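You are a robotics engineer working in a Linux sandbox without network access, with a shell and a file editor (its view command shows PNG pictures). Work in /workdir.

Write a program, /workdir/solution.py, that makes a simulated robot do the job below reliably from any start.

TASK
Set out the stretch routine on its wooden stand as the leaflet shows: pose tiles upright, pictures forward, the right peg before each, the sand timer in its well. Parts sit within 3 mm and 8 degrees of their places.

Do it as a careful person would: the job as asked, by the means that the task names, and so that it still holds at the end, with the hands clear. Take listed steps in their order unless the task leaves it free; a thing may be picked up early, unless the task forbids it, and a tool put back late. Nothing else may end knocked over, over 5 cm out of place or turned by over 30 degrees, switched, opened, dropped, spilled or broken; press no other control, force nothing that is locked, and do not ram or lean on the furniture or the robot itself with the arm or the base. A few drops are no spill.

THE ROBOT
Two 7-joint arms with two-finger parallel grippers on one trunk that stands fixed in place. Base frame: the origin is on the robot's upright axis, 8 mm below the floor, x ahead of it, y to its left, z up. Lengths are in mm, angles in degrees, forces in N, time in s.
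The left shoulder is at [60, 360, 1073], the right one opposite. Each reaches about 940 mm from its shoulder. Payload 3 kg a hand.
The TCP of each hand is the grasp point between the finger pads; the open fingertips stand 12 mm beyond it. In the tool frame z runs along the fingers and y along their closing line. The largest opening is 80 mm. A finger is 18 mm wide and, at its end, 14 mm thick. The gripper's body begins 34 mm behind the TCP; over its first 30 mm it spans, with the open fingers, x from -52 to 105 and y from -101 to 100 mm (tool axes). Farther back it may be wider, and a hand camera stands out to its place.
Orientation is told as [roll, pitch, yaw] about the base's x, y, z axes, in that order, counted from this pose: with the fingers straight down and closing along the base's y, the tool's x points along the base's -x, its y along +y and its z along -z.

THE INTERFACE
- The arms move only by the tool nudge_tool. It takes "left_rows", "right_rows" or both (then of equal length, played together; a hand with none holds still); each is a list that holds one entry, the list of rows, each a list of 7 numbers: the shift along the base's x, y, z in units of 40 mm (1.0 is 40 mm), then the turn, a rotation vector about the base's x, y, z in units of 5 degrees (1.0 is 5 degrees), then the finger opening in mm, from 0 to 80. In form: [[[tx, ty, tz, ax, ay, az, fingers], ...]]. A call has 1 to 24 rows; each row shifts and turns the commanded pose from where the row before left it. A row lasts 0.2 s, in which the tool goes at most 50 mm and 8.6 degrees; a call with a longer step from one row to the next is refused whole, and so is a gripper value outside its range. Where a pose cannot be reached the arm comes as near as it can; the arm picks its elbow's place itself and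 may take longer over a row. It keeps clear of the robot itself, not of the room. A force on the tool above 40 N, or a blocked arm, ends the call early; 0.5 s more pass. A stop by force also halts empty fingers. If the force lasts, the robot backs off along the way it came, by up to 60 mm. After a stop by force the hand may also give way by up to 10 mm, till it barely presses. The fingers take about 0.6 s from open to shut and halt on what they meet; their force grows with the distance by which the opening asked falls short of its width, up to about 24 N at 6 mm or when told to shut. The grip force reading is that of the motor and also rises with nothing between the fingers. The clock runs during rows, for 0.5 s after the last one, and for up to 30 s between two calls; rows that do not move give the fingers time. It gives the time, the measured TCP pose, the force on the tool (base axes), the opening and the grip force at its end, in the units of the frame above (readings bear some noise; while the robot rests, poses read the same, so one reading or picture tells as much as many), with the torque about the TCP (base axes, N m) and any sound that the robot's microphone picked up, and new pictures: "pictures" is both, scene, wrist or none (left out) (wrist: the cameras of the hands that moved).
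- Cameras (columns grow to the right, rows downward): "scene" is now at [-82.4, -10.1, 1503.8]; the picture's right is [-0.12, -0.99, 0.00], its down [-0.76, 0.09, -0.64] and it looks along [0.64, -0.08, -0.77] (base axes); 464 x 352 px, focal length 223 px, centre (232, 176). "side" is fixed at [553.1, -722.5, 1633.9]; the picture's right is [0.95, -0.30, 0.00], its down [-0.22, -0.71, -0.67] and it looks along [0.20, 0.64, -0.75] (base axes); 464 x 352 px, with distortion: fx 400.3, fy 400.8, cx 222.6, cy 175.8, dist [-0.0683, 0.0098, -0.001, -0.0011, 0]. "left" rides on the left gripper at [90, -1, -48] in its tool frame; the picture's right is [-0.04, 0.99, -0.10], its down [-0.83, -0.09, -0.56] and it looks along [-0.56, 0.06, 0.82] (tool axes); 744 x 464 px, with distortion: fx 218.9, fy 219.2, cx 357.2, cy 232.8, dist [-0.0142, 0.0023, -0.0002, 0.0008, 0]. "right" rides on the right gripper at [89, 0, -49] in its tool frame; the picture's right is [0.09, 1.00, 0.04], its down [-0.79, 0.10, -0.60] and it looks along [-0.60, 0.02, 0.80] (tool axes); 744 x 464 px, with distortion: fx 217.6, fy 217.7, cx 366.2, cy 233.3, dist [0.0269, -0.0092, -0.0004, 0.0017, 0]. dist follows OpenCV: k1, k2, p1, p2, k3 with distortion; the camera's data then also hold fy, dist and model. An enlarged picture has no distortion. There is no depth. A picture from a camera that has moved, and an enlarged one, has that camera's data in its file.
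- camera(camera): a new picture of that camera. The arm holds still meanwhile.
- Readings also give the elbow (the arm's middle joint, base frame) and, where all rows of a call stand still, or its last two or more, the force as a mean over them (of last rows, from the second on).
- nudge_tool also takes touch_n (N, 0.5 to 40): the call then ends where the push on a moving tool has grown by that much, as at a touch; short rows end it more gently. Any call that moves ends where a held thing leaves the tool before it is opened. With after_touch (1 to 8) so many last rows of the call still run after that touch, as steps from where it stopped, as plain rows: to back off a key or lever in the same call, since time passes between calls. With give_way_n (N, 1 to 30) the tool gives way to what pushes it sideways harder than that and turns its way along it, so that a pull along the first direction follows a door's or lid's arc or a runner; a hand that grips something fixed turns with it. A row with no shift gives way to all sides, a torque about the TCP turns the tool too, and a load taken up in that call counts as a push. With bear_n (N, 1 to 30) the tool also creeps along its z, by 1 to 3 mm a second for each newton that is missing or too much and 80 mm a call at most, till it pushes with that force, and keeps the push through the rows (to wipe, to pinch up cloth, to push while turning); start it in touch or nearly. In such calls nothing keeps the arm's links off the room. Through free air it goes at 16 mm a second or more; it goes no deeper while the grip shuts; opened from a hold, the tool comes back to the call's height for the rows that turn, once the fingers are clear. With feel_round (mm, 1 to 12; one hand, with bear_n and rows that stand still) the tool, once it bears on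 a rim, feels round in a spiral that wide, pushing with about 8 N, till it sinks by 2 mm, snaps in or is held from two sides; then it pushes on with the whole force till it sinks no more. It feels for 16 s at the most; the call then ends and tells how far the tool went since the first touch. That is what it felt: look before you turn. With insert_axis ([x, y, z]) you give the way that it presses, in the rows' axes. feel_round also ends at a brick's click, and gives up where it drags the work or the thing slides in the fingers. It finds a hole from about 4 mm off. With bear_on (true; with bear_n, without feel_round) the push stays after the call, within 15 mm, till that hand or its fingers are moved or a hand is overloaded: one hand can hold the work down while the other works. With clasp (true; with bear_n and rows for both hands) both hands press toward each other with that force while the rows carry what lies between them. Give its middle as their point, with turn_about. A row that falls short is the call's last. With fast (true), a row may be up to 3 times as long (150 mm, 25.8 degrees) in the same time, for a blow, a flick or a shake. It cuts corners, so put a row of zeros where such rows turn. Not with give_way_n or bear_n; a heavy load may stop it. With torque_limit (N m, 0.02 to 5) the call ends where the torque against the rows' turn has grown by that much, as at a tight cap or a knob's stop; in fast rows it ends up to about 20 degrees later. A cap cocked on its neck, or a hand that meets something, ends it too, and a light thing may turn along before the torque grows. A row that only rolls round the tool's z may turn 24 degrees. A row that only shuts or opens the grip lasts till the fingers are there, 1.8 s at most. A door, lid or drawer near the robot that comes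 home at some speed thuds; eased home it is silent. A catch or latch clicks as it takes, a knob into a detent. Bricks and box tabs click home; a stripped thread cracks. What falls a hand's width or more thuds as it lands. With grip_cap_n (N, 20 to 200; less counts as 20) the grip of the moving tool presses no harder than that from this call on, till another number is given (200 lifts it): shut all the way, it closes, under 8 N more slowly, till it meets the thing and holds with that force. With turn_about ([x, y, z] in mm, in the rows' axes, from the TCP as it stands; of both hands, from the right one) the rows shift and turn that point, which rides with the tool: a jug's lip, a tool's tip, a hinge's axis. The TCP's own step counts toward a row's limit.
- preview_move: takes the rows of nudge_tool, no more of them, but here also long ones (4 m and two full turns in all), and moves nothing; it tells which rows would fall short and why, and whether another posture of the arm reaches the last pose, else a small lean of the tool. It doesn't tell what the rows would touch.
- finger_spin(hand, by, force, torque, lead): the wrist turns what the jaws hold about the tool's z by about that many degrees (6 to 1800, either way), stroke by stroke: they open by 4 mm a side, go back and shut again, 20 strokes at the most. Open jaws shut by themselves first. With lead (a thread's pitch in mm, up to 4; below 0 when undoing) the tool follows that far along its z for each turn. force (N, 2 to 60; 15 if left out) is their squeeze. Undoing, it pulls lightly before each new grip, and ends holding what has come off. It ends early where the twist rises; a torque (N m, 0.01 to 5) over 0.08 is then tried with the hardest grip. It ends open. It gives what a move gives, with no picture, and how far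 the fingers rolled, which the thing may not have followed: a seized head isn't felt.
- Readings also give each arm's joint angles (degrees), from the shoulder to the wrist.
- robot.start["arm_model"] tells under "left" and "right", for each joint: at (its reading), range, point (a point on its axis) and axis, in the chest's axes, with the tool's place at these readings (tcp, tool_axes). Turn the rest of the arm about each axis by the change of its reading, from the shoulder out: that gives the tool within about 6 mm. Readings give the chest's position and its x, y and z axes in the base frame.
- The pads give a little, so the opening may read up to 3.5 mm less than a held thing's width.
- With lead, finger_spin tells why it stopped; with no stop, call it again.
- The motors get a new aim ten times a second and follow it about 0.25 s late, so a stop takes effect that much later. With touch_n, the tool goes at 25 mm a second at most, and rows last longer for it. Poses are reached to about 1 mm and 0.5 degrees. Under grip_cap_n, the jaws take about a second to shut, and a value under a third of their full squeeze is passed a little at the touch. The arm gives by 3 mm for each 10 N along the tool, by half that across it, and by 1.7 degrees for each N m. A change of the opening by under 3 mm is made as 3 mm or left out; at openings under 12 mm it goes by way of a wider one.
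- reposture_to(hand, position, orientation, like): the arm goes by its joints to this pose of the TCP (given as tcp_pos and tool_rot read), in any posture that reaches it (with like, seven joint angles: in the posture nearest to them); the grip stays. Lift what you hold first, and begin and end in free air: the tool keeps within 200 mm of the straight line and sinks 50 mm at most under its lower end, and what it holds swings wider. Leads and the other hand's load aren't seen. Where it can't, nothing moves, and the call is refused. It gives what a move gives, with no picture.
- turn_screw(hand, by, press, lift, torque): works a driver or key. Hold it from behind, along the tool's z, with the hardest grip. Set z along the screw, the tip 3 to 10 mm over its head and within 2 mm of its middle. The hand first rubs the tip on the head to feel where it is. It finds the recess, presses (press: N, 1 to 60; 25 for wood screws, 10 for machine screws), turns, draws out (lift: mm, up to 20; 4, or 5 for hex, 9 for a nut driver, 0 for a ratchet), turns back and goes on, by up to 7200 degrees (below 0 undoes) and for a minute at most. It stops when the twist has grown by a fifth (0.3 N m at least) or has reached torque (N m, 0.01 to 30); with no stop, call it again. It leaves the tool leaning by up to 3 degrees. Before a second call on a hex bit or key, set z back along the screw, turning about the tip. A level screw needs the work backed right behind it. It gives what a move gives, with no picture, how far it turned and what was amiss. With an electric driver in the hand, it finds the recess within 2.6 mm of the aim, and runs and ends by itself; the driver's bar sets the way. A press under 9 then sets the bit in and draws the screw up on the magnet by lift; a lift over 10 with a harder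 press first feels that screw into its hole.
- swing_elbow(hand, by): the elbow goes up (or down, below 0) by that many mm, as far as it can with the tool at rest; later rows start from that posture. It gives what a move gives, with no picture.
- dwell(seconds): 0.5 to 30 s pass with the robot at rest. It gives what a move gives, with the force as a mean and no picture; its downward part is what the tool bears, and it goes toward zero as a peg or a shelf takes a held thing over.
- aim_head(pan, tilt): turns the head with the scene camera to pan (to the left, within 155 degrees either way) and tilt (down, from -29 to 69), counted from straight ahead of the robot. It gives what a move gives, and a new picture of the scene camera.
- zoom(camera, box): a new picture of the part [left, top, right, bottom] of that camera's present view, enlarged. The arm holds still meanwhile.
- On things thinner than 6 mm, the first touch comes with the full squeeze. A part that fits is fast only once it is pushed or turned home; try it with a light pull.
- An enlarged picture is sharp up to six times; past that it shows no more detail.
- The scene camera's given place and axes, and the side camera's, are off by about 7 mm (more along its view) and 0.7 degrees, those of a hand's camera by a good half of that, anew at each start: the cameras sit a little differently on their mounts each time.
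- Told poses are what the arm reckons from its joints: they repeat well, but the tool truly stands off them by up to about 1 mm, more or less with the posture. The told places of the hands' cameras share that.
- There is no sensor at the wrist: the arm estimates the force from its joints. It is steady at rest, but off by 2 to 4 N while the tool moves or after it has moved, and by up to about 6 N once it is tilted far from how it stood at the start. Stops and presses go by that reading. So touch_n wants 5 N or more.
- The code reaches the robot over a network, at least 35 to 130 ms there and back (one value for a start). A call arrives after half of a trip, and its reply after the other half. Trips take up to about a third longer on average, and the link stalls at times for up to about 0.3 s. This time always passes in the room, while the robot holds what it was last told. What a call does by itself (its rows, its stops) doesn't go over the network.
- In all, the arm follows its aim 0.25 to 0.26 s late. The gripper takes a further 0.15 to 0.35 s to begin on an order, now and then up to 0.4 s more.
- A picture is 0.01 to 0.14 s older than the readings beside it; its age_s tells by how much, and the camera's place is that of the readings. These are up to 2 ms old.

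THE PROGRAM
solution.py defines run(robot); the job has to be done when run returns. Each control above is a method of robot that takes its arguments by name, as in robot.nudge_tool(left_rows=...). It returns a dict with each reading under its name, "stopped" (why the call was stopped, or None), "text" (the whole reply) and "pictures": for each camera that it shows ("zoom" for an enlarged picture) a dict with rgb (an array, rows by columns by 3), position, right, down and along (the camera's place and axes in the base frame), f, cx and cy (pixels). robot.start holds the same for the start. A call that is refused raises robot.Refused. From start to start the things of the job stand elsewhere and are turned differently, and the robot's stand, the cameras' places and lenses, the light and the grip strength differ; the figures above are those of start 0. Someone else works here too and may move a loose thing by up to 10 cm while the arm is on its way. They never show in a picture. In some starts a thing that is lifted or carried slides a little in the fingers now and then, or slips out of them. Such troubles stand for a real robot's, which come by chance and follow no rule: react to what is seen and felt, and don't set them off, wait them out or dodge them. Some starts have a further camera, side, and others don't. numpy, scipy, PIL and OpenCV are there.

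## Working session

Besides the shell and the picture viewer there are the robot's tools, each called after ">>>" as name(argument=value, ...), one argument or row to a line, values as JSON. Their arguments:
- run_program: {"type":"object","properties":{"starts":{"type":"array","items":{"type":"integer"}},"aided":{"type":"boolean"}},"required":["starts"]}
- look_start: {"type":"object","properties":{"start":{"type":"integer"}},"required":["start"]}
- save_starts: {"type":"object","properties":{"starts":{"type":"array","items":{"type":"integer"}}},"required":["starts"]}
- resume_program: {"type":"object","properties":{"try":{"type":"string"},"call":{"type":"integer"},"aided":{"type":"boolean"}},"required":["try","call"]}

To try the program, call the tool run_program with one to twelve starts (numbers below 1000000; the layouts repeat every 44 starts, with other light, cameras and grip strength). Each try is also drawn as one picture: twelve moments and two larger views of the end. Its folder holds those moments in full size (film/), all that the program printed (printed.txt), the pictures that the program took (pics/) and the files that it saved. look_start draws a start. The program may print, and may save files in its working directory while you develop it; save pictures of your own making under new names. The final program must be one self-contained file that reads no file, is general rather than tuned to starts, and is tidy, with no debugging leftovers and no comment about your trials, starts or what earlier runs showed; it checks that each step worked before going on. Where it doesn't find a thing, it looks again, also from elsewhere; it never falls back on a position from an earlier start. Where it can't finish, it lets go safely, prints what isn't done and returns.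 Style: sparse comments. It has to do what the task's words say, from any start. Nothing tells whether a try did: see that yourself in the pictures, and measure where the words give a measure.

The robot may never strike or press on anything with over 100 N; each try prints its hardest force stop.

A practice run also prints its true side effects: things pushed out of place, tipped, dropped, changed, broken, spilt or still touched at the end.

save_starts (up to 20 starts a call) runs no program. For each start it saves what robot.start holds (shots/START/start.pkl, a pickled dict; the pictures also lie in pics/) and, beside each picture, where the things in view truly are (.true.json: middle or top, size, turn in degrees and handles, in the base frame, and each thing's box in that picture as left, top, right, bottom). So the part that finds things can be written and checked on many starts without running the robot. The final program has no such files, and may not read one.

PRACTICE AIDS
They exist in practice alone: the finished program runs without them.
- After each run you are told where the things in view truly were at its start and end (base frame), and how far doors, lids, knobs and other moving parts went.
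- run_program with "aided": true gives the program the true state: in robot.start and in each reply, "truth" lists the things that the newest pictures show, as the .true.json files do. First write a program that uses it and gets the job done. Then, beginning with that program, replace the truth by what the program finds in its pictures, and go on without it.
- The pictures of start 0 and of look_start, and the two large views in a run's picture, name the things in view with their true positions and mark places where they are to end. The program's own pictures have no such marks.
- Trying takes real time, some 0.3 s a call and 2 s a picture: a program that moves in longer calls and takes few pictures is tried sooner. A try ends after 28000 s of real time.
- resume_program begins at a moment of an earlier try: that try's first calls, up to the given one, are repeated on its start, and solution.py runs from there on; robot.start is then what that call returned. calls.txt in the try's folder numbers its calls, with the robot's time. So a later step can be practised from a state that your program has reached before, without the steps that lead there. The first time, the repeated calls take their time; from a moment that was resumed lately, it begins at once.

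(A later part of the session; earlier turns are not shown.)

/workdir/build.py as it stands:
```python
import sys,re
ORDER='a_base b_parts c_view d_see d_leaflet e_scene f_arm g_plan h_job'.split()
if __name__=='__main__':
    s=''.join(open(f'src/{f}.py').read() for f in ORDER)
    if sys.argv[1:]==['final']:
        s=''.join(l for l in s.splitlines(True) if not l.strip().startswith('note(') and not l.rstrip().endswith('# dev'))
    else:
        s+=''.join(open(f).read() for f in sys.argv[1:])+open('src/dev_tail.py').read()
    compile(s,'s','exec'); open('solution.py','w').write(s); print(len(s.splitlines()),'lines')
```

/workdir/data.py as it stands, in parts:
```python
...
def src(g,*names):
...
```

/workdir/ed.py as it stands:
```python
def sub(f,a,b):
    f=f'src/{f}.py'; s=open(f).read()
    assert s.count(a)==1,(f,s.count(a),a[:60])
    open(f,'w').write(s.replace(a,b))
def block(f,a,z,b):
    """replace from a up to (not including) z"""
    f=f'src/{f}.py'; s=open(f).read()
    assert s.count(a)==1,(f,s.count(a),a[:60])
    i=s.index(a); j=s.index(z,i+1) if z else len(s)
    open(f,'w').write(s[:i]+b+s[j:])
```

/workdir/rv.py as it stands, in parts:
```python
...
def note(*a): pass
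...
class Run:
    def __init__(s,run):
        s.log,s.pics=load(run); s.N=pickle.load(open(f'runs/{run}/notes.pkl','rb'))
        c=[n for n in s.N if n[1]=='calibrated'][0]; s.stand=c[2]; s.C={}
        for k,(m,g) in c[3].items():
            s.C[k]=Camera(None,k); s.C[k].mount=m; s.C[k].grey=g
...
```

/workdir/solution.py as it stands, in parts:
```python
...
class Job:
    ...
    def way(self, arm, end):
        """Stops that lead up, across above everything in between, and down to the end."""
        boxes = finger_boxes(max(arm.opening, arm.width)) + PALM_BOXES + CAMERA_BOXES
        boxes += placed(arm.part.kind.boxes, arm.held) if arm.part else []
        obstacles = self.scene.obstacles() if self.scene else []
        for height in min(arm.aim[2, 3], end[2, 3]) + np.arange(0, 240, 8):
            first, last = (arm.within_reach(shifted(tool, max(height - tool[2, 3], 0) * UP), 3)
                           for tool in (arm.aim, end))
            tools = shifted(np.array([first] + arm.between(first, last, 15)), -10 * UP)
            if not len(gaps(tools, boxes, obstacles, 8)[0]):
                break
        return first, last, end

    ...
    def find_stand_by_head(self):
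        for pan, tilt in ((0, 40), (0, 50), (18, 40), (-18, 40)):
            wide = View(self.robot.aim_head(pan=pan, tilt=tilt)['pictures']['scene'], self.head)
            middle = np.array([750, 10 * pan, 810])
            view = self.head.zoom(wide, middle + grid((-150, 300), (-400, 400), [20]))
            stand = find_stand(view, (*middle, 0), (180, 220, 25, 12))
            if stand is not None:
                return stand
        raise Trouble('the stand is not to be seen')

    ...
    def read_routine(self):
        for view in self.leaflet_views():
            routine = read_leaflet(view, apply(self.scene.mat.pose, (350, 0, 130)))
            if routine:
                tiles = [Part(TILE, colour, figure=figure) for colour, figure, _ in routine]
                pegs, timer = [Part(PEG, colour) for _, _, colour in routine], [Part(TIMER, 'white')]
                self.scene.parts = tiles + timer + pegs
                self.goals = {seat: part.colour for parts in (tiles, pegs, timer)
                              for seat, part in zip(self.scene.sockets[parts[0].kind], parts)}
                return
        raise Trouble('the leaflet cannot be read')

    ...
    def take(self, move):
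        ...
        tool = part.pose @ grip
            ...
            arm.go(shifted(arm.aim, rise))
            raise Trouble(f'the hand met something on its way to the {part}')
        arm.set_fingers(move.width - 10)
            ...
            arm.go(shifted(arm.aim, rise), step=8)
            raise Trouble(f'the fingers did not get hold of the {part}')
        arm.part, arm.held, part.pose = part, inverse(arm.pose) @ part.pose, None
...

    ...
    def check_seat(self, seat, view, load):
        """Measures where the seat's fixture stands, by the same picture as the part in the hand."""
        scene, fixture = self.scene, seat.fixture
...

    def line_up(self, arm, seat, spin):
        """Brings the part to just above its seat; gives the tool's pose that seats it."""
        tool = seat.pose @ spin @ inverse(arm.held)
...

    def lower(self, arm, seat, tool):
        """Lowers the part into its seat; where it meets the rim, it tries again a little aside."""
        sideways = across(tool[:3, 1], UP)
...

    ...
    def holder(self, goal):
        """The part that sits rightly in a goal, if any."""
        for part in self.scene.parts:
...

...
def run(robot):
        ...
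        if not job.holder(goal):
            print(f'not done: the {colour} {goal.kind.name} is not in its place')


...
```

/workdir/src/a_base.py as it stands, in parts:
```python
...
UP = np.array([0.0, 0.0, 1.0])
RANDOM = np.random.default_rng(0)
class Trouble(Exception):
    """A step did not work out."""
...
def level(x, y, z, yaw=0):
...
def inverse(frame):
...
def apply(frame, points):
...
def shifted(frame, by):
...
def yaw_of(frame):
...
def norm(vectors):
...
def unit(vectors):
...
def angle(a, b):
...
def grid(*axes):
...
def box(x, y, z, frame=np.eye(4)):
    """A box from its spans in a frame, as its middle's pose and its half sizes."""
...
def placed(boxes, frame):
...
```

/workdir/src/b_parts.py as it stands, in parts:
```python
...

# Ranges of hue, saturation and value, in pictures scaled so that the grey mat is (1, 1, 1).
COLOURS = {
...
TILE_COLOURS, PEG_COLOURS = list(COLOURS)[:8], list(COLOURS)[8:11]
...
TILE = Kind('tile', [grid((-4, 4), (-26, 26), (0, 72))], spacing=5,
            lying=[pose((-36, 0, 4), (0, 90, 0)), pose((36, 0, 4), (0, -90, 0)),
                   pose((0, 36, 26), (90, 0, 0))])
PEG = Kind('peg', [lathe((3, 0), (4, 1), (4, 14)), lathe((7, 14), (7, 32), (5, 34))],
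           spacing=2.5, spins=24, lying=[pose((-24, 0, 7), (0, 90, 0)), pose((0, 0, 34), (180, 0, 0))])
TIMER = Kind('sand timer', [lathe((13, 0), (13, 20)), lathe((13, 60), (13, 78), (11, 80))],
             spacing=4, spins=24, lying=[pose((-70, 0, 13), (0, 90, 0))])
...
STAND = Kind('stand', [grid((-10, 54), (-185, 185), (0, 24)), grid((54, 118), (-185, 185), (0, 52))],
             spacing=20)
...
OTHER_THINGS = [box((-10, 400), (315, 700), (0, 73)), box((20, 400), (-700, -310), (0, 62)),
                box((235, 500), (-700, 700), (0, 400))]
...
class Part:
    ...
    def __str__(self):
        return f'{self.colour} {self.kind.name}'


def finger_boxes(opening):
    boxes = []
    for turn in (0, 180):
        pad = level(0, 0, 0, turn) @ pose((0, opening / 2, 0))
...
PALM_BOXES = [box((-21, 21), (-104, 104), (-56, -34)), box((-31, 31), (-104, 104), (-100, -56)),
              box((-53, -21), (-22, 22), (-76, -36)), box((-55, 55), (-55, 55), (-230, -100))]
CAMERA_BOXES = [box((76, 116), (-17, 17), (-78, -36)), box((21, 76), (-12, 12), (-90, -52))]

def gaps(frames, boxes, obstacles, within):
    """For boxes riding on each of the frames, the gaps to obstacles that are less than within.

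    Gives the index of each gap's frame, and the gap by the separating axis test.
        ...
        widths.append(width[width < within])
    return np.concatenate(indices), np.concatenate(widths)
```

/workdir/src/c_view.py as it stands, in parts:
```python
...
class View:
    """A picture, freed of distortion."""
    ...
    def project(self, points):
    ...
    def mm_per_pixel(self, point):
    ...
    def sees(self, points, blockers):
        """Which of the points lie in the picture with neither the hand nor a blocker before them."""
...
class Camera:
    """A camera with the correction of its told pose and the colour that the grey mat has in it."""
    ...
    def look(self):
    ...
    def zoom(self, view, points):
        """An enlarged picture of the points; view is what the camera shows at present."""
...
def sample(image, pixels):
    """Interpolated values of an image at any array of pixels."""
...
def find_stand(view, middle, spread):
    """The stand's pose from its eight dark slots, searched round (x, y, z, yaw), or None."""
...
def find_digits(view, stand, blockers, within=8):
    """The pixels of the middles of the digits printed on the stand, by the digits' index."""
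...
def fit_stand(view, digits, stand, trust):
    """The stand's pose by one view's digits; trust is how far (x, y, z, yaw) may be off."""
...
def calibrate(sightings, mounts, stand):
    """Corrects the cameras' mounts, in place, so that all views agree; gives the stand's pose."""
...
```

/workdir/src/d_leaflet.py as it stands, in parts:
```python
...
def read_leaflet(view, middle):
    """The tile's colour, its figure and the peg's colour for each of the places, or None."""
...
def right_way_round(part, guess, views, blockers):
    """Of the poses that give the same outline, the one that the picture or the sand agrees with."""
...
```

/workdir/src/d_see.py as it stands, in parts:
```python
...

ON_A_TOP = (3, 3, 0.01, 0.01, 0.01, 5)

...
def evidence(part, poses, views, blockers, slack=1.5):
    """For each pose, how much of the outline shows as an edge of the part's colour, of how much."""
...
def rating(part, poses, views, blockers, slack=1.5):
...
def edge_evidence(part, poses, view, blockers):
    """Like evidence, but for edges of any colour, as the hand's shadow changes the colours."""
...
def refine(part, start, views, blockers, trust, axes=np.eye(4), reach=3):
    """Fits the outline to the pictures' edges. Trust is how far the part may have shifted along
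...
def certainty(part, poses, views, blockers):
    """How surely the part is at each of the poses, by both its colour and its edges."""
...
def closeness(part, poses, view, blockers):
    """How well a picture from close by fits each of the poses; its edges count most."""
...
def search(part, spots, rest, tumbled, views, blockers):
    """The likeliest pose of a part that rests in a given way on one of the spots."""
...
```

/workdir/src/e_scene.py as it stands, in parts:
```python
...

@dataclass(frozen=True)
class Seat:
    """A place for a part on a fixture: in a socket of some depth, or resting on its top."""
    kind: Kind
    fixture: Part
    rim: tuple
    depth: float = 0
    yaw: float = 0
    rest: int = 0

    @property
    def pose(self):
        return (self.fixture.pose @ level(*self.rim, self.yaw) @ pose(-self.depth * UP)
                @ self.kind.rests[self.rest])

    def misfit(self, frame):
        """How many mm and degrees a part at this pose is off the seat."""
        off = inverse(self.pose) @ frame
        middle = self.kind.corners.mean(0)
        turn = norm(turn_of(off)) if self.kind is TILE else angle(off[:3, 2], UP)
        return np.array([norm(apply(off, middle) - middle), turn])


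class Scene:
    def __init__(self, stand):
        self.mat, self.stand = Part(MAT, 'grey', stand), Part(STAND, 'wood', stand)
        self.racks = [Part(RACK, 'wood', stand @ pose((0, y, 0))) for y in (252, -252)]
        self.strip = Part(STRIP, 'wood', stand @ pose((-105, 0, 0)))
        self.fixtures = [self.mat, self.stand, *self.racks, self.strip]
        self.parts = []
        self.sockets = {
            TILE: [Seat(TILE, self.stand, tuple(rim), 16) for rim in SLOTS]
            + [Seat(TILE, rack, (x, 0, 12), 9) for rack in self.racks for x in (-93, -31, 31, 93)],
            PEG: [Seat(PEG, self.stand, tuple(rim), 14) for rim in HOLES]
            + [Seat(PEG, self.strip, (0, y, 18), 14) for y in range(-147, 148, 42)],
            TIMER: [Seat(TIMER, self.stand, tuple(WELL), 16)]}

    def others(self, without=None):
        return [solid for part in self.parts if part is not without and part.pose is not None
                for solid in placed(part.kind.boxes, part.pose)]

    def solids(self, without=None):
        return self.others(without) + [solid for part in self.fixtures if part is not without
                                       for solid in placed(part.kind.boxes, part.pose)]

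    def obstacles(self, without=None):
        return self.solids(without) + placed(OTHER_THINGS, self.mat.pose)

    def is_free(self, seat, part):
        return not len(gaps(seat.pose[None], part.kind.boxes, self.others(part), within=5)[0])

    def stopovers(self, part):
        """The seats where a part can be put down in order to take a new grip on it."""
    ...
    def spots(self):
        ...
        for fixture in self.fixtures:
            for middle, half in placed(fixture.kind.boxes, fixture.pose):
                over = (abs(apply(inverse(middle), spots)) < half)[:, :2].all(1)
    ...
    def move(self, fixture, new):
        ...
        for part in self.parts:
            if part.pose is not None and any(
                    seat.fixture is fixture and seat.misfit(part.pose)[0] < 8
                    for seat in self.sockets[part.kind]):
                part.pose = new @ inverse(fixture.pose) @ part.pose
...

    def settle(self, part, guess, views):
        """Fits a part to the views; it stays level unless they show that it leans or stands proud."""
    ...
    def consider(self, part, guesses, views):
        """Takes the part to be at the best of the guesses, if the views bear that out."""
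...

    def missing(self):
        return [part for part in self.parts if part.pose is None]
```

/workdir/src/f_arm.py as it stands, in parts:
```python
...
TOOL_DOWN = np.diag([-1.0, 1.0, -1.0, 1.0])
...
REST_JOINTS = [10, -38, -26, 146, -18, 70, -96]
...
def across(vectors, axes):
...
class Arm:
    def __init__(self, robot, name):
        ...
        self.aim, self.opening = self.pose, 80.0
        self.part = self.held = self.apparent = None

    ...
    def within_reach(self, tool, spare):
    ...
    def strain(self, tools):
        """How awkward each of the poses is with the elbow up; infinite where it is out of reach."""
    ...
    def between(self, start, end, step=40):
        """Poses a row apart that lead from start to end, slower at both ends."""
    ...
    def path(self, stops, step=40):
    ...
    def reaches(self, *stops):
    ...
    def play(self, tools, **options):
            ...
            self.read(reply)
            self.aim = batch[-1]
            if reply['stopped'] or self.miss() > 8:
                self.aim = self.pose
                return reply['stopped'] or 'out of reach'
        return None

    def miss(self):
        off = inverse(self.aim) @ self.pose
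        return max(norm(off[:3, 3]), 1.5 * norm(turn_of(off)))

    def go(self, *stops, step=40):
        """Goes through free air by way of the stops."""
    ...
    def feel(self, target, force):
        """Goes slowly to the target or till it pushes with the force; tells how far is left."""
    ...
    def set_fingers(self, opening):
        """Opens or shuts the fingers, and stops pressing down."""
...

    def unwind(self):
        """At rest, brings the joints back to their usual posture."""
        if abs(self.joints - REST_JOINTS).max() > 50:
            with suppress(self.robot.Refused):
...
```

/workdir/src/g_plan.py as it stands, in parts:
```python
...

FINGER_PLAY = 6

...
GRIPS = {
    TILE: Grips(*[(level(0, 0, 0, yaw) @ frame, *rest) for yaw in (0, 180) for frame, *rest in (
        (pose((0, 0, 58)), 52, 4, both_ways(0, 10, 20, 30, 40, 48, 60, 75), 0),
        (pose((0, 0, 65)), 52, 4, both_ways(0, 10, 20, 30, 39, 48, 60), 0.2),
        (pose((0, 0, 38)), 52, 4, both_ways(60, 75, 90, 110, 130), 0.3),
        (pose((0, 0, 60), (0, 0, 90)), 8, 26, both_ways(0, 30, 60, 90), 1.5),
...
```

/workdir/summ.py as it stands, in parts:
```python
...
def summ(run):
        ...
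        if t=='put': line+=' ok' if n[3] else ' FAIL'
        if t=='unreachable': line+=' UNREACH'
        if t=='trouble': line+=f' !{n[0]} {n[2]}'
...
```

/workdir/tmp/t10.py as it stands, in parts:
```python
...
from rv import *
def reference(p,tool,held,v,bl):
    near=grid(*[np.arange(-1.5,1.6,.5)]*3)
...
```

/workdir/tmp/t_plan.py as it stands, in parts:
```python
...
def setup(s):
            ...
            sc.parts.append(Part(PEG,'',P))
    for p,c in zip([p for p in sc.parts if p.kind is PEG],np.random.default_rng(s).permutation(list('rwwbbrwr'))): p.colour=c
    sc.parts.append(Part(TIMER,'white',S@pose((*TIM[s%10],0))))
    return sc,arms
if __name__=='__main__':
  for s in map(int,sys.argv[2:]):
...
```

```bash
cd /workdir && cp -r src tmp/src_bak1 && cat > tmp/e1.py <<'EOF'
import sys; sys.path.insert(0,'.')
from ed import *
# ---- scene
block('e_scene','    def solids(self','    def is_free(self','''    def solids(self, without=None):
        return self.others(without) + [solid for part in self.fixtures if part is not without
                                       for solid in part.boxes]

    def furniture(self):
        return placed(OTHER_THINGS, self.mat.pose) + [solid for part in self.fixtures
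                                                      for solid in part.boxes]

''')
sub('e_scene','''        return [solid for part in self.parts if part is not without and part.pose is not None
                for solid in placed(part.kind.boxes, part.pose)]''','''        return [solid for part in self.parts if part is not without for solid in part.boxes]''')
sub('e_scene','''        return not len(gaps(seat.pose[None], part.kind.boxes, self.others(part), within=5)[0])''',
'''        return not touching(placed(part.kind.boxes, seat.pose), self.others(part), within=5)

    def socket_of(self, part):
        return next((seat for seat in self.sockets[part.kind]
                     if part.pose is not None and seat.misfit(part.pose)[0] < 8), None)''')
sub('e_scene','for middle, half in placed(fixture.kind.boxes, fixture.pose):','for middle, half in fixture.boxes:')
sub('e_scene','''            if part.pose is not None and any(
                    seat.fixture is fixture and seat.misfit(part.pose)[0] < 8
                    for seat in self.sockets[part.kind]):''','''            if (seat := self.socket_of(part)) and seat.fixture is fixture:''')
block('e_scene','    def settle(self','    def missing(self','''    def consider(self, part, guesses, views, least):
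        """Takes the part to be at the best of the guesses, if the views bear that out.

        It stays level unless they clearly show that it leans or stands proud.
        """
        part.pose = None
        poses = np.array([refine(part, guess, views, self.solids(), trust)
                          for trust in (ON_A_TOP, ANYHOW) for guess in guesses])
        scores = certainty(part, poses, views, self.solids())
        scores[len(guesses):] -= 0.06
        scores[gaps(poses, part.kind.boxes, self.others(), within=-4)[0]] = 0
        note('try', str(part), scores)
        if scores.max() > least:
            part.pose = right_way_round(part, poses[scores.argmax()], views, self.solids())

    def find(self, views, least):
        """Finds all parts anew: where they were or in a socket, else anywhere."""
        guesses, near = [], pose(grid((0, -2, 2), (0, -2, 2), [0]))
        for part in self.parts:
            if part.pose is not None:
                self.consider(part, [part.pose], views, 0.4 if self.socket_of(part) else least)
        for part in self.missing():
            seats = self.sockets[part.kind]
            poses = np.concatenate([seat.pose @ near for seat in seats])
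            ratings = rating(part, poses, views, self.solids()).reshape(len(seats), -1)
            guesses += [(scores.max(), part, seat, seat.pose @ near[scores.argmax()])
                        for seat, scores in zip(seats, ratings)]
        for score, part, seat, guess in 2 * sorted(guesses, key=lambda guess: -guess[0]):
            if score > 0.35 and part.pose is None and self.is_free(seat, part):
                self.consider(part, [guess], views, least - 0.03)
        for tumbled in (False, True):
            for part in self.missing():
                self.consider(part, [search(part, self.spots(), rest, tumbled, views, self.solids())
                                     for rest in part.kind.rests], views, least)

''')
sub('d_see','ON_A_TOP = (3, 3, 0.01, 0.01, 0.01, 5)','ON_A_TOP, ANYHOW = (3, 3, 0.01, 0.01, 0.01, 5), (3, 3, 2, 8, 8, 8)')
sub('b_parts','''        return f'{self.colour} {self.kind.name}'
''','''        return f'{self.colour} {self.kind.name}'

    @property
    def boxes(self):
        return [] if self.pose is None else placed(self.kind.boxes, self.pose)
''')
sub('b_parts','''

def gaps(frames''','''

def hand_boxes(opening):
    return finger_boxes(opening) + PALM_BOXES + CAMERA_BOXES


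def gaps(frames''')
sub('b_parts','''    return np.concatenate(indices), np.concatenate(widths)
''','''    return np.concatenate(indices), np.concatenate(widths)


def touching(boxes, obstacles, within):
    return bool(boxes) and len(gaps(pose()[None], boxes, obstacles, within)[0]) > 0
''')
# ---- arm
sub('f_arm','''            self.aim = batch[-1]
            if reply['stopped'] or self.miss() > 8:
                self.aim = self.pose
                return reply['stopped'] or 'out of reach'
        return None
''','''            self.aim = batch[-1]
            stopped = reply['stopped'] or ('out of reach' if self.miss() > 8 else None)
            if stopped:
                self.aim = self.pose
                break
        if self.part and self.width < self.opening + 3:
            lost, self.part = self.part, None
            raise Trouble(f'the {lost} has slipped out of the fingers')
        return stopped
''')
sub('f_arm','''        """At rest, brings the joints back to their usual posture."""
        if abs(self.joints - REST_JOINTS).max() > 50:''','''        """From free air, brings the joints back to their usual posture at rest."""
        if not self.rests() or abs(self.joints - REST_JOINTS).max() > 50:''')
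sub('f_arm','''    def unwind(self):''','''    def rests(self):
        return norm(self.aim[:3, 3] - self.rest[:3, 3]) < 5

    def unwind(self):''')
sub('f_arm','self.part = self.held = self.apparent = None','self.part = self.held = self.apparent = self.taken = None')
# ---- planner
block('g_plan','@dataclass\nclass Move',None,'''@dataclass
class Move:
    """The next step toward one of the goals: a grip, a seat, and what each seat leaves to do."""
    cost: float
    part: Part
    goals: list
    arm: Arm
    tool: np.ndarray
    width: float
    onward: dict = None


class Planner:
    """Finds the cheapest chain of grips and stopovers that brings a part to its goal.

    The toll is what it costs to have another part in the way.
    """

    def __init__(self, scene, arms, mishaps, toll=np.inf):
        self.scene, self.arms, self.mishaps, self.toll = scene, arms, mishaps, toll

    def hand_costs(self, part, tools, widths):
        """What it costs each arm to have its hand at each of the poses, fingers open."""
        costs = np.full((len(self.arms), len(tools)), np.inf)
        down = tools[:, 2, 2] < 0
        if down.any():
            costs[:, down] = [arm.strain(tools[down]) for arm in self.arms]
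        things = (self.scene.furniture(), np.inf), (self.scene.others(part), self.toll)
        for width in np.unique(widths):
            fingers = finger_boxes(min(width + FINGER_PLAY, 80))
            for boxes, least, room in ((fingers, 0.2, 2.5), (PALM_BOXES + CAMERA_BOXES, 2, 9)):
                crowding = np.zeros(len(tools))
                for obstacles, toll in things:
                    chosen = np.nonzero((widths == width) & np.isfinite(costs).any(0))[0]
                    index, gap = gaps(tools[chosen], boxes, obstacles, room)
                    np.maximum.at(crowding, chosen[index], (1 - gap.clip(0) / room) ** 2)
                    np.add.at(costs.T, chosen[index[gap < least]], toll)
                costs += crowding
        for arm, tool, price in self.mishaps:
            alike = ((norm(tools[:, :3, 3] - tool[:3, 3]) < 15)
                     & (abs(tools - tool)[:, :3, :3].max((1, 2)) < 0.22))
            costs[self.arms.index(arm), alike] += price
        return costs

    def opening(self, move):
        """As wide an opening as there is room for round a part that is to be taken."""
        for play in range(16, FINGER_PLAY - 1, -2):
            fingers = placed(finger_boxes(move.width + play), move.tool)
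            if not touching(fingers, self.scene.solids(move.part), within=1.5):
                break
        return min(move.width + play, 80)

    def grip_costs(self, part, at):
        """The costs by arm, spin and grip of holding the part at a pose, and the tool's poses."""
        grips = GRIPS[part.kind]
        tools = at @ part.kind.spins[:, None] @ grips.poses
        costs = self.hand_costs(part, tools.reshape(-1, 4, 4), np.tile(grips.widths, len(tools)))
        return costs.reshape((-1,) + tools.shape[:2]), tools

    def best_grip(self, part, goals, later, onward=None):
        """The move with the grip that costs least, given what each grip will cost later."""
        grips = GRIPS[part.kind]
        costs, tools = self.grip_costs(part, part.pose)
        costs += later[:, None] + grips.costs + 1
        arm, spin, grip = np.unravel_index(costs.argmin(), costs.shape)
        move = Move(costs.min(), part, goals, self.arms[arm], tools[spin, grip], grips.widths[grip],
                    onward)
        return move if np.isfinite(move.cost) else None

    def onward(self, part, goals, stopovers):
        """What the rest of the way costs with each arm's grips, and from each of the seats."""
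        seats = goals + [seat for seat in stopovers if seat not in goals]
        there = np.array([self.grip_costs(part, seat.pose)[0].min(1) for seat in seats])
        tolls = np.array([0.1 if seat.depth else 1.2 for seat in seats])
        rest = np.where(np.arange(len(seats)) < len(goals), tolls - 0.1, np.inf)
        for _ in range(5):
            later = (there + rest[:, None, None]).min(0)
            rest = np.minimum(rest, (there + later + GRIPS[part.kind].costs + 1).min((1, 2)) + tolls)
        return later, dict(zip(seats, rest))

    def plan(self, part, goals):
        goals = [goal for goal in goals if np.isfinite(self.toll) or self.scene.is_free(goal, part)]
        if not goals:
            return None
        move = self.best_grip(part, goals, *self.onward(part, goals, []))
        if move and move.cost < 2.3:
            return move
        return self.best_grip(part, goals, *self.onward(part, goals, self.scene.stopovers(part)))

    def choose(self, pairs):
        """Of the pairs of goal and parts, a move for the first that is easy, else for the easiest."""
        moves = []
        for goal, parts in pairs:
            moves += filter(None, (self.plan(part, [goal]) for part in parts))
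            if any(move.cost < 6.5 for move in moves):
                break
        return min(moves, key=lambda move: move.cost, default=None)

    def aside(self, part, space):
        """A move that takes a part out of the space."""
        return self.plan(part, [seat for seat in self.scene.stopovers(part)
                                if not touching(placed(part.kind.boxes, seat.pose), space, within=10)
                                and (not seat.rest or part.pose[2, 2] < 0.9)])

    def put(self, move, held, onward):
        """The best seat for a part as it is held: the cost, the seat and the part's spin on it."""
        seats, spins = list(onward), move.part.kind.spins
        tools = np.array([seat.pose @ spins @ inverse(held) for seat in seats]).reshape(-1, 4, 4)
        costs = self.hand_costs(move.part, tools, np.full(len(tools), move.width))
        costs = costs[self.arms.index(move.arm)].reshape(len(seats), -1)
        costs += np.array(list(onward.values()))[:, None]
        seat, spin = np.unravel_index(costs.argmin(), costs.shape)
        return costs.min(), seats[seat], spins[spin]

    def space(self, move):
        """The boxes that a move needs to have free."""
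        held = inverse(move.tool) @ move.part.pose
        _, seat, spin = self.put(move, held, move.onward)
        boxes = hand_boxes(move.width + FINGER_PLAY) + placed(move.part.kind.boxes, held)
        return placed(boxes, move.tool) + placed(boxes, seat.pose @ spin @ inverse(held))
''')
EOF
python tmp/e1.py && cat > src/h_job.py <<'EOF'


# ---------------------------------------------------------------- the job

# Where the left hand takes pictures from (the right one mirrored): x, y, z, lean and twist.
CALIBRATION_POSTS = [(50, 0, 140, 15, 0), (0, 70, 140, 25, -90), (-20, 0, 140, 10, -180),
                     (30, 0, 135, 50, -180)]
SURVEY_POSTS = [(110, 140, 150, 30, -180), (-40, 60, 150, 30, -180), (-140, 190, 150, 30, -180)]
SEATED = (2.5, 6)
PECKS = [(0, 0), (1.6, 0), (-1.6, 0), (0, 1.6), (0, -1.6), (3.2, 0), (-3.2, 0)]


class Job:
    def __init__(self, robot):
        self.robot = robot
        self.arms = [Arm(robot, name) for name in ('left', 'right')]
        self.head = Camera(robot, 'scene')
        self.scene = self.planner = None
        self.goals, self.mishaps, self.doubted, self.put_aside = {}, [], [], []

    # Moving about

    def way(self, arm, end):
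        """Stops that lead up, across above everything in between, and down to the end."""
        boxes = hand_boxes(max(arm.opening, arm.width))
        boxes += placed(arm.part.kind.boxes, arm.held) if arm.part else []
        obstacles = self.scene.furniture() + self.scene.others() if self.scene else []
        for height in min(arm.aim[2, 3], end[2, 3]) + np.arange(0, 240, 8):
            first, last = (arm.within_reach(shifted(tool, max(height - tool[2, 3], 0) * UP), 3)
                           for tool in (arm.aim, end))
            tools = shifted(np.array([first] + arm.between(first, last, 15)), -10 * UP)
            if not len(gaps(tools, boxes, obstacles, 8)[0]):
                break
        return first, last, end

    def park(self, but=None):
        for arm in self.arms:
            if arm is not but and not arm.rests():
                try:
                    arm.go(*self.way(arm, arm.rest))
                except Trouble:
                    arm.go(arm.within_reach(shifted(arm.pose, (arm.rest - arm.pose)[2, 3] * UP), 40))
                arm.unwind()

    def look_from(self, arm, frame, post):
        x, y, z, lean, twist = post
        tool = frame @ pose((x, y * arm.side, z), (0, -lean, 0)) @ level(0, 0, 0, twist * arm.side)
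        self.park(but=arm)
        with suppress(Trouble):
            arm.go(*self.way(arm, arm.within_reach(tool @ TOOL_DOWN, 25)))
        return arm.look()

    # Looking things over

    def find_stand_by_head(self):
        for pan, tilt in ((0, 40), (0, 50), (18, 40), (-18, 40)):
            wide = View(self.robot.aim_head(pan=pan, tilt=tilt)['pictures']['scene'], self.head)
            middle = np.array([750, 10 * pan, 810])
            view = self.head.zoom(wide, middle + grid((-150, 300), (-400, 400), [20]))
            stand = find_stand(view, (*middle, 0), (180, 220, 25, 12))
            if stand is not None:
                return stand
        raise Trouble('the stand is not to be seen')

    def head_views(self, frame):
        self.park()
        wide = self.head.look()
        return [self.head.zoom(wide, apply(frame, grid((-160, 150), (-10 * side, 340 * side), (0, 70))))
                for side in (1, -1)]

    def calibrate_cameras(self):
        self.park()
        stand = self.find_stand_by_head()
        views = self.head_views(stand)
        sightings = [(view, find_digits(view, stand, [])) for view in views]
        for arm, post in itertools.product(self.arms, CALIBRATION_POSTS):
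            views.append(self.look_from(arm, stand, post))
            seen = find_stand(views[-1], (*stand[:3, 3], yaw_of(stand)), (45, 36, 25, 3))
            if seen is not None:
                sightings.append((views[-1], find_digits(views[-1], seen, [])))
        cameras = [self.head] + [arm.camera for arm in self.arms]
        stand = calibrate(sightings, [camera.mount for camera in cameras], stand)
        bare = apply(stand, grid((-60, -50, -40), np.arange(-130, 150, 10), [0]))
        for camera in cameras:
            camera.grey = np.median(np.concatenate(
                [sample(view.rgb, view.project(bare[view.sees(bare, placed(STAND.boxes, stand))]))
                 for view in views if view.camera is camera]), axis=0)
        note('calibrated', stand, {c.name: (c.mount, c.grey) for c in cameras}, [len(d) for _, d in sightings])
        self.scene = Scene(stand)
        self.planner = Planner(self.scene, self.arms, self.mishaps)

    def leaflet_views(self):
        mat = self.scene.mat.pose
        self.park()
        for spread in (270, 420):
            yield self.head.zoom(self.head.look(), apply(mat, grid((250, 450), (-spread, spread), (0, 280))))
        for arm in self.arms:
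            yield self.look_from(arm, mat, (0, 0, 170, 25, 0))

    def read_routine(self):
        for view in self.leaflet_views():
            routine = read_leaflet(view, apply(self.scene.mat.pose, (350, 0, 130)))
            if routine:
                tiles = [Part(TILE, colour, figure=figure) for colour, figure, _ in routine]
                pegs, timer = [Part(PEG, colour) for _, _, colour in routine], [Part(TIMER, 'white')]
                self.scene.parts = tiles + timer + pegs
                self.goals = {seat: part.colour for parts in (tiles, pegs, timer)
                              for seat, part in zip(self.scene.sockets[parts[0].kind], parts)}
                return
        raise Trouble('the leaflet cannot be read')

    def survey(self, retry):
        """Takes pictures from all round, from other places in a retry, and finds everything anew."""
        scene = self.scene
        posts = SURVEY_POSTS + retry * RANDOM.uniform(-15, 15, (3, 5)) * (1, 1, 0, 0, 0)
        views = [self.look_from(arm, scene.mat.pose, post)
                 for arm in sorted(self.arms, key=Arm.rests) for post in posts]
        views += self.head_views(scene.mat.pose)
        sightings = [(view, find_digits(view, scene.stand.pose, scene.others(), 25)) for view in views]
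        scene.move(scene.stand, calibrate(sightings, [], scene.stand.pose))
        scene.find(views, least=0.48 - 0.02 * retry)
        for fixture in scene.racks + [scene.strip]:
            fixture.pose = refine(fixture, fixture.pose, views, scene.solids(fixture), ON_A_TOP)
        note('survey', [(str(p), p.pose) for p in scene.parts + scene.fixtures])

    def check_place(self, part, view):
        """Makes sure that a part is still where it was, as far as the view shows that place."""
        shifts, blockers = grid(*[np.arange(-12, 13, 1.5)] * 2, [0]), self.scene.solids(part)
        poses, near = pose(shifts) @ part.pose, norm(shifts) < 3.1
        hits, counts = np.add(evidence(part, poses, [view], blockers),
                              edge_evidence(part, poses, view, blockers))
        scores = hits / (counts + 10)
        note('there', str(part), counts[near].min(), scores[near].max(), scores.max(), view.mm_per_pixel(part.pose[:3, 3]))
        if counts[near].min() > 40 and scores[near].max() < max(0.3, scores.max() - 0.12):
            # A doubt is raised once for each place; if the survey finds the part there, that holds.
            if not any(norm(part.pose[:3, 3] - place) < 3 for place in self.doubted):
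                self.doubted.append(part.pose[:3, 3])
                raise Trouble(f'the {part} does not seem to be where it was')

    # Taking and putting

    def approach(self, move):
        """The way back from a grip that takes the open fingers clear of the part."""
        top = apply(move.part.pose, move.part.kind.corners)[:, 2].max()
        return across(UP, move.tool[:3, 1]) * (top + 27 - move.tool[2, 3])

    def grasp(self, move):
        arm, part, scene, rise = move.arm, move.part, self.scene, self.approach(move)
        grip = inverse(part.pose) @ move.tool
        self.park(but=arm)
        arm.opening = opening = self.planner.opening(move)
        arm.go(*self.way(arm, shifted(move.tool, rise)))
        view = arm.look()
        for other in scene.parts:
            if other is part or (other.boxes and not scene.socket_of(other)
                                 and norm(other.pose[:3, 3] - arm.pose[:3, 3]) < 200):
                self.check_place(other, view)
        turnable = part.kind is TILE or abs(part.pose[2, 2]) < 0.9
        part.pose = refine(part, part.pose, [view], scene.solids(part),
                           (2, 2, 0.2, 0.2, 0.2, 3 if turnable else 0.01))
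        note('seen', str(part), part.pose)
        tool = part.pose @ grip
        arm.go(shifted(tool, rise - 8 * unit(rise)))
        short = arm.feel(tool, 8)
        if short > 3:
            arm.go(shifted(arm.aim, rise))
            raise Trouble(f'the hand met something on its way to the {part}')
        arm.set_fingers(move.width - 10)
        note('gripped', str(part), short, arm.width, arm.force)
        if not -4 < arm.width - move.width < 2:
            arm.set_fingers(opening)
            arm.go(shifted(arm.aim, rise), step=8)
            raise Trouble(f'the fingers did not get hold of the {part}')
        arm.part, arm.taken, arm.held, part.pose = part, arm.pose, inverse(arm.pose) @ part.pose, None
        arm.held[1, 3] -= apply(arm.held, grip[:3, 3])[1]

    def take(self, move):
        """Lifts the part, unless the arm turns out not to reach both ends of the move."""
        arm, held = move.arm, inverse(move.tool) @ move.part.pose
        _, seat, spin = self.planner.put(move, held, move.onward)
        stops = [shifted(move.tool, self.approach(move)), move.tool, seat.pose @ spin @ inverse(held)]
        note('move', str(move.part), move.cost, arm.name, move.width, move.tool, str(seat.fixture), seat.pose)
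        self.park(but=arm)
        if not arm.reaches(*stops):
            self.mishaps.append((arm, stops[2 if arm.reaches(*stops[:2]) else 1], np.inf))
            note('unreachable')
            return False
        self.grasp(move)
        shifts = grid(*[np.arange(-1.5, 1.6, 0.5)] * 3)
        guesses = pose(shifts) @ arm.held
        scores = closeness(arm.part, arm.pose @ guesses, self.close_up(arm, arm.look()),
                           self.scene.solids())
        arm.apparent = guesses[np.argmax(scores - 0.01 * norm(shifts) ** 2)]
        note('reference', str(arm.part), arm.pose @ arm.held, arm.pose @ arm.apparent)
        arm.go(shifted(arm.aim, 22 * UP), step=7)
        return True

    @staticmethod
    def close_up(arm, view):
        if arm.part.kind is not PEG:
            return view
        return arm.camera.zoom(view, apply(arm.pose @ arm.held, grid((-20, 20), (-20, 20), (-14, 40))))

    def check_hold(self, arm, view):
        """Notes how the part has slid between the fingers; downward is the likeliest way."""
        view, blockers = self.close_up(arm, view), self.scene.solids()
        slides = grid(np.arange(-18, 19), [0], np.arange(-18, 19))
        downs = unit(np.linspace(-arm.taken[2, :3], -arm.pose[2, :3], 9) * (1, 0, 1))
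        along = slides @ downs.T
        askew = np.sqrt((norm(slides) ** 2 - abs(along).max(1) ** 2).clip(0))
        doubt = 0.035 + 0.04 * (along.max(1) < 0) + 0.06 * (askew - 0.8).clip(0, 2)
        scores = closeness(arm.part, arm.pose @ pose(slides) @ arm.apparent, view, blockers)
        slide = slides[np.argmax(scores - doubt * (norm(slides) > 2.1))]
        if norm(slide) > 2.1:
            arm.held, arm.apparent = shifted(arm.held, slide), shifted(arm.apparent, slide)
        note('hold', str(arm.part), arm.pose @ arm.held, slide, scores[norm(slides) < 2.1].max(), scores.max())

    def check_seat(self, seat, view, load):
        """Measures where the seat's fixture stands, by the same picture as the part in the hand."""
        scene, fixture = self.scene, seat.fixture
        blockers = scene.solids(fixture) + load
        if fixture is scene.stand:
            digits = find_digits(view, fixture.pose, blockers)
            note('digits', list(digits))
            if len(digits) >= 2:
                scene.move(fixture, fit_stand(view, digits, fixture.pose, (2, 2, 0.7, 0.5)))
        elif seat.depth:
            scene.move(fixture, refine(fixture, fixture.pose, [view], blockers, ON_A_TOP))
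        note('seat', str(fixture), fixture.pose)

    def line_up(self, arm, seat, spin):
        """Brings the part to just above its seat; gives the tool's pose that seats it."""
        tool = seat.pose @ spin @ inverse(arm.held)
        arm.go(*self.way(arm, shifted(tool, (seat.depth + 20) * UP))[:2])
        for _ in range(4):
            view = arm.look()
            self.check_hold(arm, view)
            self.check_seat(seat, view, placed(arm.part.kind.boxes, arm.pose @ arm.held))
            tool = seat.pose @ spin @ inverse(arm.held)
            above = shifted(tool, (seat.depth + 6) * UP)
            near = norm(above[:3, 3] - arm.pose[:3, 3]) < 3
            arm.go(above, step=15)
            if near:
                break
        return tool

    def lower(self, arm, seat, tool):
        """Lowers the part into its seat; where it meets the rim, it tries again a little aside."""
        sideways = across(tool[:3, 1], UP)
        for onward, aside in PECKS if seat.depth else PECKS[:1]:
            target = shifted(tool, onward * np.cross(sideways, UP) + aside * sideways - 2 * UP)
            if onward or aside:
                lifted = shifted(arm.pose, 3 * UP)
                arm.go(lifted, shifted(target, (lifted[2, 3] - target[2, 3]) * UP))
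            short = arm.feel(target, 12 if seat.depth else 7) - 2
            note('lower', onward, aside, short, arm.force)
            if 2 < short < seat.depth - 1:
                short = arm.feel(target, 15) - 2
                note('lower', onward, aside, short, arm.force)
            if short < max(seat.depth - 6, 3):
                return
        raise Trouble(f'the {arm.part} does not go into its seat')

    def put(self, move):
        """Seats the part; where that fails it goes to another seat, and all is looked over anew."""
        arm, onward, trouble = move.arm, move.onward, None
        for _ in range(4):
            cost, seat, spin = self.planner.put(move, arm.held, onward)
            try:
                if np.isfinite(cost):
                    self.lower(arm, seat, self.line_up(arm, seat, spin))
                    note('put', str(move.part), True, arm.force)
                    self.let_go(arm, seat.pose @ spin)
            except Trouble as failure:
                note('put', str(move.part), False, arm.force)
                trouble = failure
                self.mishaps.append((arm, seat.pose @ spin @ inverse(arm.held), 1))
                arm.go(shifted(arm.aim, 12 * UP), step=7)
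            if not arm.part:
                break
            onward = self.planner.onward(move.part, move.goals, self.scene.stopovers(move.part))[1]
        if trouble or arm.part:
            raise trouble or Trouble(f'there is no seat for the {move.part}')

    def set_down(self, arm):
        """Puts what the hand holds down as it is, on a free spot near the middle of the mat."""
        scene, part = self.scene, arm.part
        corners, spots = apply(arm.pose @ arm.held, part.kind.corners), scene.spots()[::23]
        tools = pose(spots - (*corners.mean(0)[:2], corners[:, 2].min())) @ arm.pose
        for height in range(0, 60, 10):
            tools = shifted(tools, min(height, 10) * UP)
            costs = self.planner.hand_costs(part, tools, np.full(len(tools), arm.width))
            costs = costs[self.arms.index(arm)] + norm(spots - apply(scene.mat.pose, (-50, 0, 0))) / 100
            costs[gaps(shifted(tools, 12 * UP) @ arm.held, part.kind.boxes, scene.solids(), 8)[0]] += 10
            if np.isfinite(costs.min()):
                arm.go(*self.way(arm, shifted(tools[costs.argmin()], 20 * UP)))
                arm.feel(shifted(tools[costs.argmin()], -(height + 10) * UP), 7)
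                return self.let_go(arm, arm.pose @ arm.held)
        raise Trouble(f'there is no room for the {part}')

    @staticmethod
    def let_go(arm, at):
        arm.part.pose, arm.part = at, None
        arm.set_fingers(max(arm.opening + 10, arm.width) + FINGER_PLAY)
        arm.go(shifted(arm.aim, 30 * UP), step=10)

    def slide_stand(self, handle, by):
        """Slides the stand along its x; the tile in the given slot serves as a handle."""
        stand, tile = self.scene.stand, self.holder(handle)
        shift, slack = by * stand.pose[:3, 0], 5 * np.sign(by) * stand.pose[:3, 0]
        ends = shifted(tile.pose @ GRIPS[TILE].poses, shift + slack)
        move = self.planner.best_grip(tile, [], np.array([arm.strain(ends) for arm in self.arms]))
        if not move:
            raise Trouble('the stand cannot be taken hold of')
        self.mishaps.append((move.arm, move.tool, 0.2))
        self.grasp(move)
        arm, start = move.arm, move.arm.aim
        short = arm.feel(shifted(start, shift + slack), 25)
        shift *= np.clip(1 - (short - 2) / abs(by), 0, 1)
        note('slid', by, short, arm.force)
        arm.go(shifted(start, shift), step=4)
        self.scene.move(stand, shifted(stand.pose, shift))
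        self.let_go(arm, handle.pose)

    # The whole

    def holder(self, goal):
        """The part that sits rightly in a goal, if any."""
        for part in self.scene.parts:
            if (part.kind is goal.kind and part.colour == self.goals[goal] and part.pose is not None
                    and (goal.misfit(part.pose) < SEATED).all()):
                return part
        return None

    def open_goals(self, but=()):
        """The goals that are still to be filled, each with the parts that could fill it."""
        holders = {goal: self.holder(goal) for goal in self.goals}
        loose = [part for part in self.scene.parts
                 if part.pose is not None and part not in (*holders.values(), *but)]
        return [(goal, [part for part in loose if part.kind is goal.kind and part.colour == colour])
                for goal, colour in self.goals.items() if not holders[goal]]

    def make_room(self, space, but=None):
        """A move that takes one of the parts in the space out of it, if there is one."""
        for part in self.scene.parts:
            if part is not but and self.put_aside.count(part) < 3 and touching(part.boxes, space, 2):
                if move := self.planner.aside(part, space):
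                    self.put_aside.append(part)
                    return move
        return None

    def next_move(self, first=None):
        pairs = sorted(self.open_goals(but=self.put_aside), key=lambda pair: pair[0] is not first)
        if move := self.planner.choose(pairs):
            return move
        lenient = Planner(self.scene, self.arms, self.mishaps, toll=3)
        if blocked := lenient.choose(pairs):
            space = lenient.space(blocked)
            if not touching(self.scene.others(blocked.part), space, within=0.2):
                return blocked
            move = self.make_room(space, but=blocked.part)
        return move or self.planner.choose(self.open_goals())

    def shortfall(self):
        """How much nearer the stand has to be for the arms to reach its back row well."""
        bare = Planner(Scene(self.scene.mat.pose), self.arms, [])
        for pull in (0, 20, 28, 36):
            bare.scene.stand.pose = self.scene.mat.pose @ pose((-pull, 0, 0))
            if all(np.min(bare.grip_costs(self.scene.parts[0], seat.pose)[0] + GRIPS[TILE].costs) < 0.8
                   for seat in bare.scene.sockets[TILE][:4]):
                break
        return pull

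    def step(self):
        """Does the next thing that there is to do; tells whether there was any."""
        scene, handle = self.scene, self.scene.sockets[TILE][6]
        pull = self.shortfall()
        off = (inverse(scene.stand.pose) @ scene.mat.pose)[0, 3] - pull * bool(self.open_goals())
        if not pull or abs(off) < 6:
            move = self.next_move()
        elif not self.holder(handle):
            move = self.next_move(first=handle)
        elif not (move := self.make_room([box((-12 + min(off, 0), -12), (-185, 185), (0, 24),
                                              scene.stand.pose)])):
            self.slide_stand(handle, off)
            self.survey(0)
            return True
        try:
            if move and self.take(move):
                self.put(move)
        except Trouble:
            self.mishaps.append((move.arm, move.tool, 0.5))
            raise
        return bool(move)

    def clear_hands(self):
        for arm in self.arms:
            if arm.part:
                self.set_down(arm)

    def set_out(self):
        self.calibrate_cameras()
        self.read_routine()
        steps = idle = 0
        for _ in range(30):
            try:
                self.clear_hands()
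                self.survey(retry=idle)
                idle += 1
                while steps < 90 and self.step():
                    steps, idle = steps + 1, 0
            except (Trouble, self.robot.Refused) as trouble:
                print(trouble)
                note('trouble', str(trouble))
                idle = 0
            if idle >= (4 if self.open_goals() else 1):
                return


def run(robot):
    job = Job(robot)
    for stage in (job.set_out, job.clear_hands, job.park):
        try:
            stage()
        except (Trouble, robot.Refused) as trouble:
            print(trouble)
    if not job.goals:
        print('not done: nothing has been set out')
    for goal, colour in job.goals.items():
        if not job.holder(goal):
            print(f'not done: the {colour} {goal.kind.name} is not in its place')
EOF
python build.py
```

```text
1600 lines
```

```bash
cd /workdir && cat > tmp/e2.py <<'EOF'
import sys; sys.path.insert(0,'.')
from ed import *
sub('g_plan','FINGER_PLAY = 6','FINGER_PLAY, SQUEEZE = 6, 8')
sub('h_job','arm.set_fingers(move.width - 10)','arm.set_fingers(move.width - SQUEEZE)')
sub('h_job','max(arm.opening + 10, arm.width) + FINGER_PLAY','arm.opening + SQUEEZE + FINGER_PLAY')
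sub('h_job','''        off = (inverse(scene.stand.pose) @ scene.mat.pose)[0, 3] - pull * bool(self.open_goals())''',
'''        busy = any(parts for _, parts in self.open_goals())
        off = (inverse(scene.stand.pose) @ scene.mat.pose)[0, 3] - pull * busy''')
EOF
python tmp/e2.py; cat > tmp/t_step.py <<'EOF'
import sys; sys.path.insert(0,'.'); sys.path.insert(0,'tmp')
import t_plan
from t_plan import *
src(vars(t_plan),'h_job'); Job=t_plan.Job
class Mock(Job):
    def take(s,m): return True
    def put(s,m):
        c,seat,spin=s.planner.put(m,inverse(m.tool)@m.part.pose,m.onward)
        assert np.isfinite(c)
        goal=list(s.goals).index(seat)%8+1 if seat in s.goals and s.goals[seat]==m.part.colour else seat.fixture.kind.name[:3]+str(seat.rest)
        s.out.append(f"{m.part.colour[:3]}{m.part.kind.name[0].upper()}{m.arm.name[0]}{angle(m.tool[:3,2],-UP):.0f}>{goal}:{m.cost:.1f}"); m.part.pose=seat.pose@spin
    def survey(s,retry): pass
    def slide_stand(s,h,by):
        ends=shifted(s.holder(h).pose@GRIPS[TILE].poses,by*s.scene.stand.pose[:3,0])
        m=s.planner.best_grip(s.holder(h),[],np.array([a.strain(ends) for a in s.arms]))
        s.out.append(f'SLIDE{by:.0f}:{m.cost:.1f}'); s.scene.move(s.scene.stand,s.scene.stand.pose@pose((by,0,0)))
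def mock(st):
    sc,arms=setup(st); j=Mock(arms[0].robot); j.arms=arms; j.scene=sc; j.planner=Planner(sc,arms,j.mishaps); j.out=[]
    j.goals={**dict(zip(sc.sockets[TILE],TILE_COLOURS)),**dict(zip(sc.sockets[PEG],'rwwbbrwr')),sc.sockets[TIMER][0]:'white'}
    return j
def finish(j):
    n=0
    while n<60 and j.step(): n+=1
    return n
if __name__=='__main__':
  for st in map(int,sys.argv[1:]):
    j=mock(st); t0=time.time(); n=finish(j)
    print(st,round(time.time()-t0),n,*j.out,'OPEN' if j.open_goals() else '',flush=True)
EOF
OMP_NUM_THREADS=1 python tmp/t_step.py 0 4 8 13 18
```

```text
0 3 20 pinTl20>1:1.3 oraTl39>sta0:4.2 oraTr20>2:1.7 yelTl20>rac0:2.8 yelTr20>3:1.6 greTr20>4:1.7 teaTr10>5:1.2 bluTr20>6:1.7 purTr20>7:1.6 greTr0>8:1.8 rPl30>1:1.0 wPl30>2:1.0 wPr30>3:1.0 bPr30>4:1.0 bPl30>5:1.0 rPl30>6:1.0 rPr20>8:1.5 whiSr30>1:1.0 wPl0>rac1:8.2 wPl25>7:3.5 
4 2 21 pinTr20>sta0:3.6 pinTl10>sta0:2.3 pinTl30>1:1.0 oraTl0>sta0:4.7 oraTl10>2:1.7 yelTl20>3:1.7 greTr20>sta0:3.4 greTl30>4:1.6 teaTl30>5:1.0 bluTl20>6:1.7 purTl20>7:1.7 greTr20>8:1.6 rPl30>1:1.0 wPl30>2:1.0 wPl30>3:1.0 bPl30>4:1.0 bPl38>5:1.1 rPl30>6:1.0 wPr30>7:1.0 rPr30>8:1.0 whiSl30>1:1.0 
8 4 22 purTl20>sta0:3.2 purTl48>7:1.6 whiSr30>1:1.0 SLIDE-20:1.0 pinTr20>sta0:4.5 pinTl48>1:2.9 oraTl48>2:3.3 yelTr39>3:2.6 greTr60>4:2.4 teaTr10>sta0:4.7 teaTr60>5:3.0 bluTl40>6:2.7 greTr20>8:1.6 rPl30>1:1.0 wPl38>2:1.4 wPr30>3:1.0 bPr20>4:1.0 bPl30>5:1.0 rPl30>6:1.0 wPl30>7:1.0 rPr38>8:1.1 SLIDE20:1.6 
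13 4 23 pinTl20>1:1.0 oraTr10>rac0:2.9 oraTl30>2:1.6 yelTl20>rac0:3.2 yelTl39>3:2.1 greTr10>rac0:3.1 greTl60>4:1.9 teaTl20>5:1.0 bluTr20>rac0:2.8 bluTl30>6:1.6 purTl39>7:1.7 greTr20>rac0:3.1 greTl30>8:1.6 rPl30>1:1.0 wPl30>2:1.0 wPl30>3:1.0 bPl38>4:1.4 rPl30>6:1.0 wPl30>7:1.0 rPl20>8:1.2 whiSr30>1:1.0 bPl0>rac1:9.1 bPl25>5:4.1 
18 13 32 purTl20>7:1.4 whiSr30>1:1.0 SLIDE-28:1.0 pinTr0>rac0:5.0 pinTr20>sta0:3.6 pinTl30>1:1.6 yelTl30>3:2.3 greTr10>rac0:3.7 greTl60>4:2.4 oraTr39>rac0:6.3 oraTr10>rac0:3.3 oraTl60>2:2.0 teaTl20>5:1.0 greTr20>rac0:3.6 greTr30>8:1.7 rPl30>1:1.0 wPl30>2:1.0 wPl30>3:1.0 bPr30>4:1.8 bPl30>5:1.0 rPl30>6:1.0 rPr38>8:1.1 wPr20>rac1:14.0 wPr0>rac1:9.0 wPr25>str0:4.3 wPl30>7:1.0 pinTl20>sta0:1.9 bluTl30>rac0:2.8 pinTl20>rac0:1.6 bluTl20>6:1.6 pinTl20>1:1.6 SLIDE28:1.6 
```

```bash
cd /workdir && python build.py && python -m pyflakes solution.py 2>&1 | head; df -h /workdir | tail -1; du -sh runs
```

```text
1601 lines
python3.13: No module named pyflakes
/dev/vda        252G  2.1G   80G   3% /
611M	runs
```

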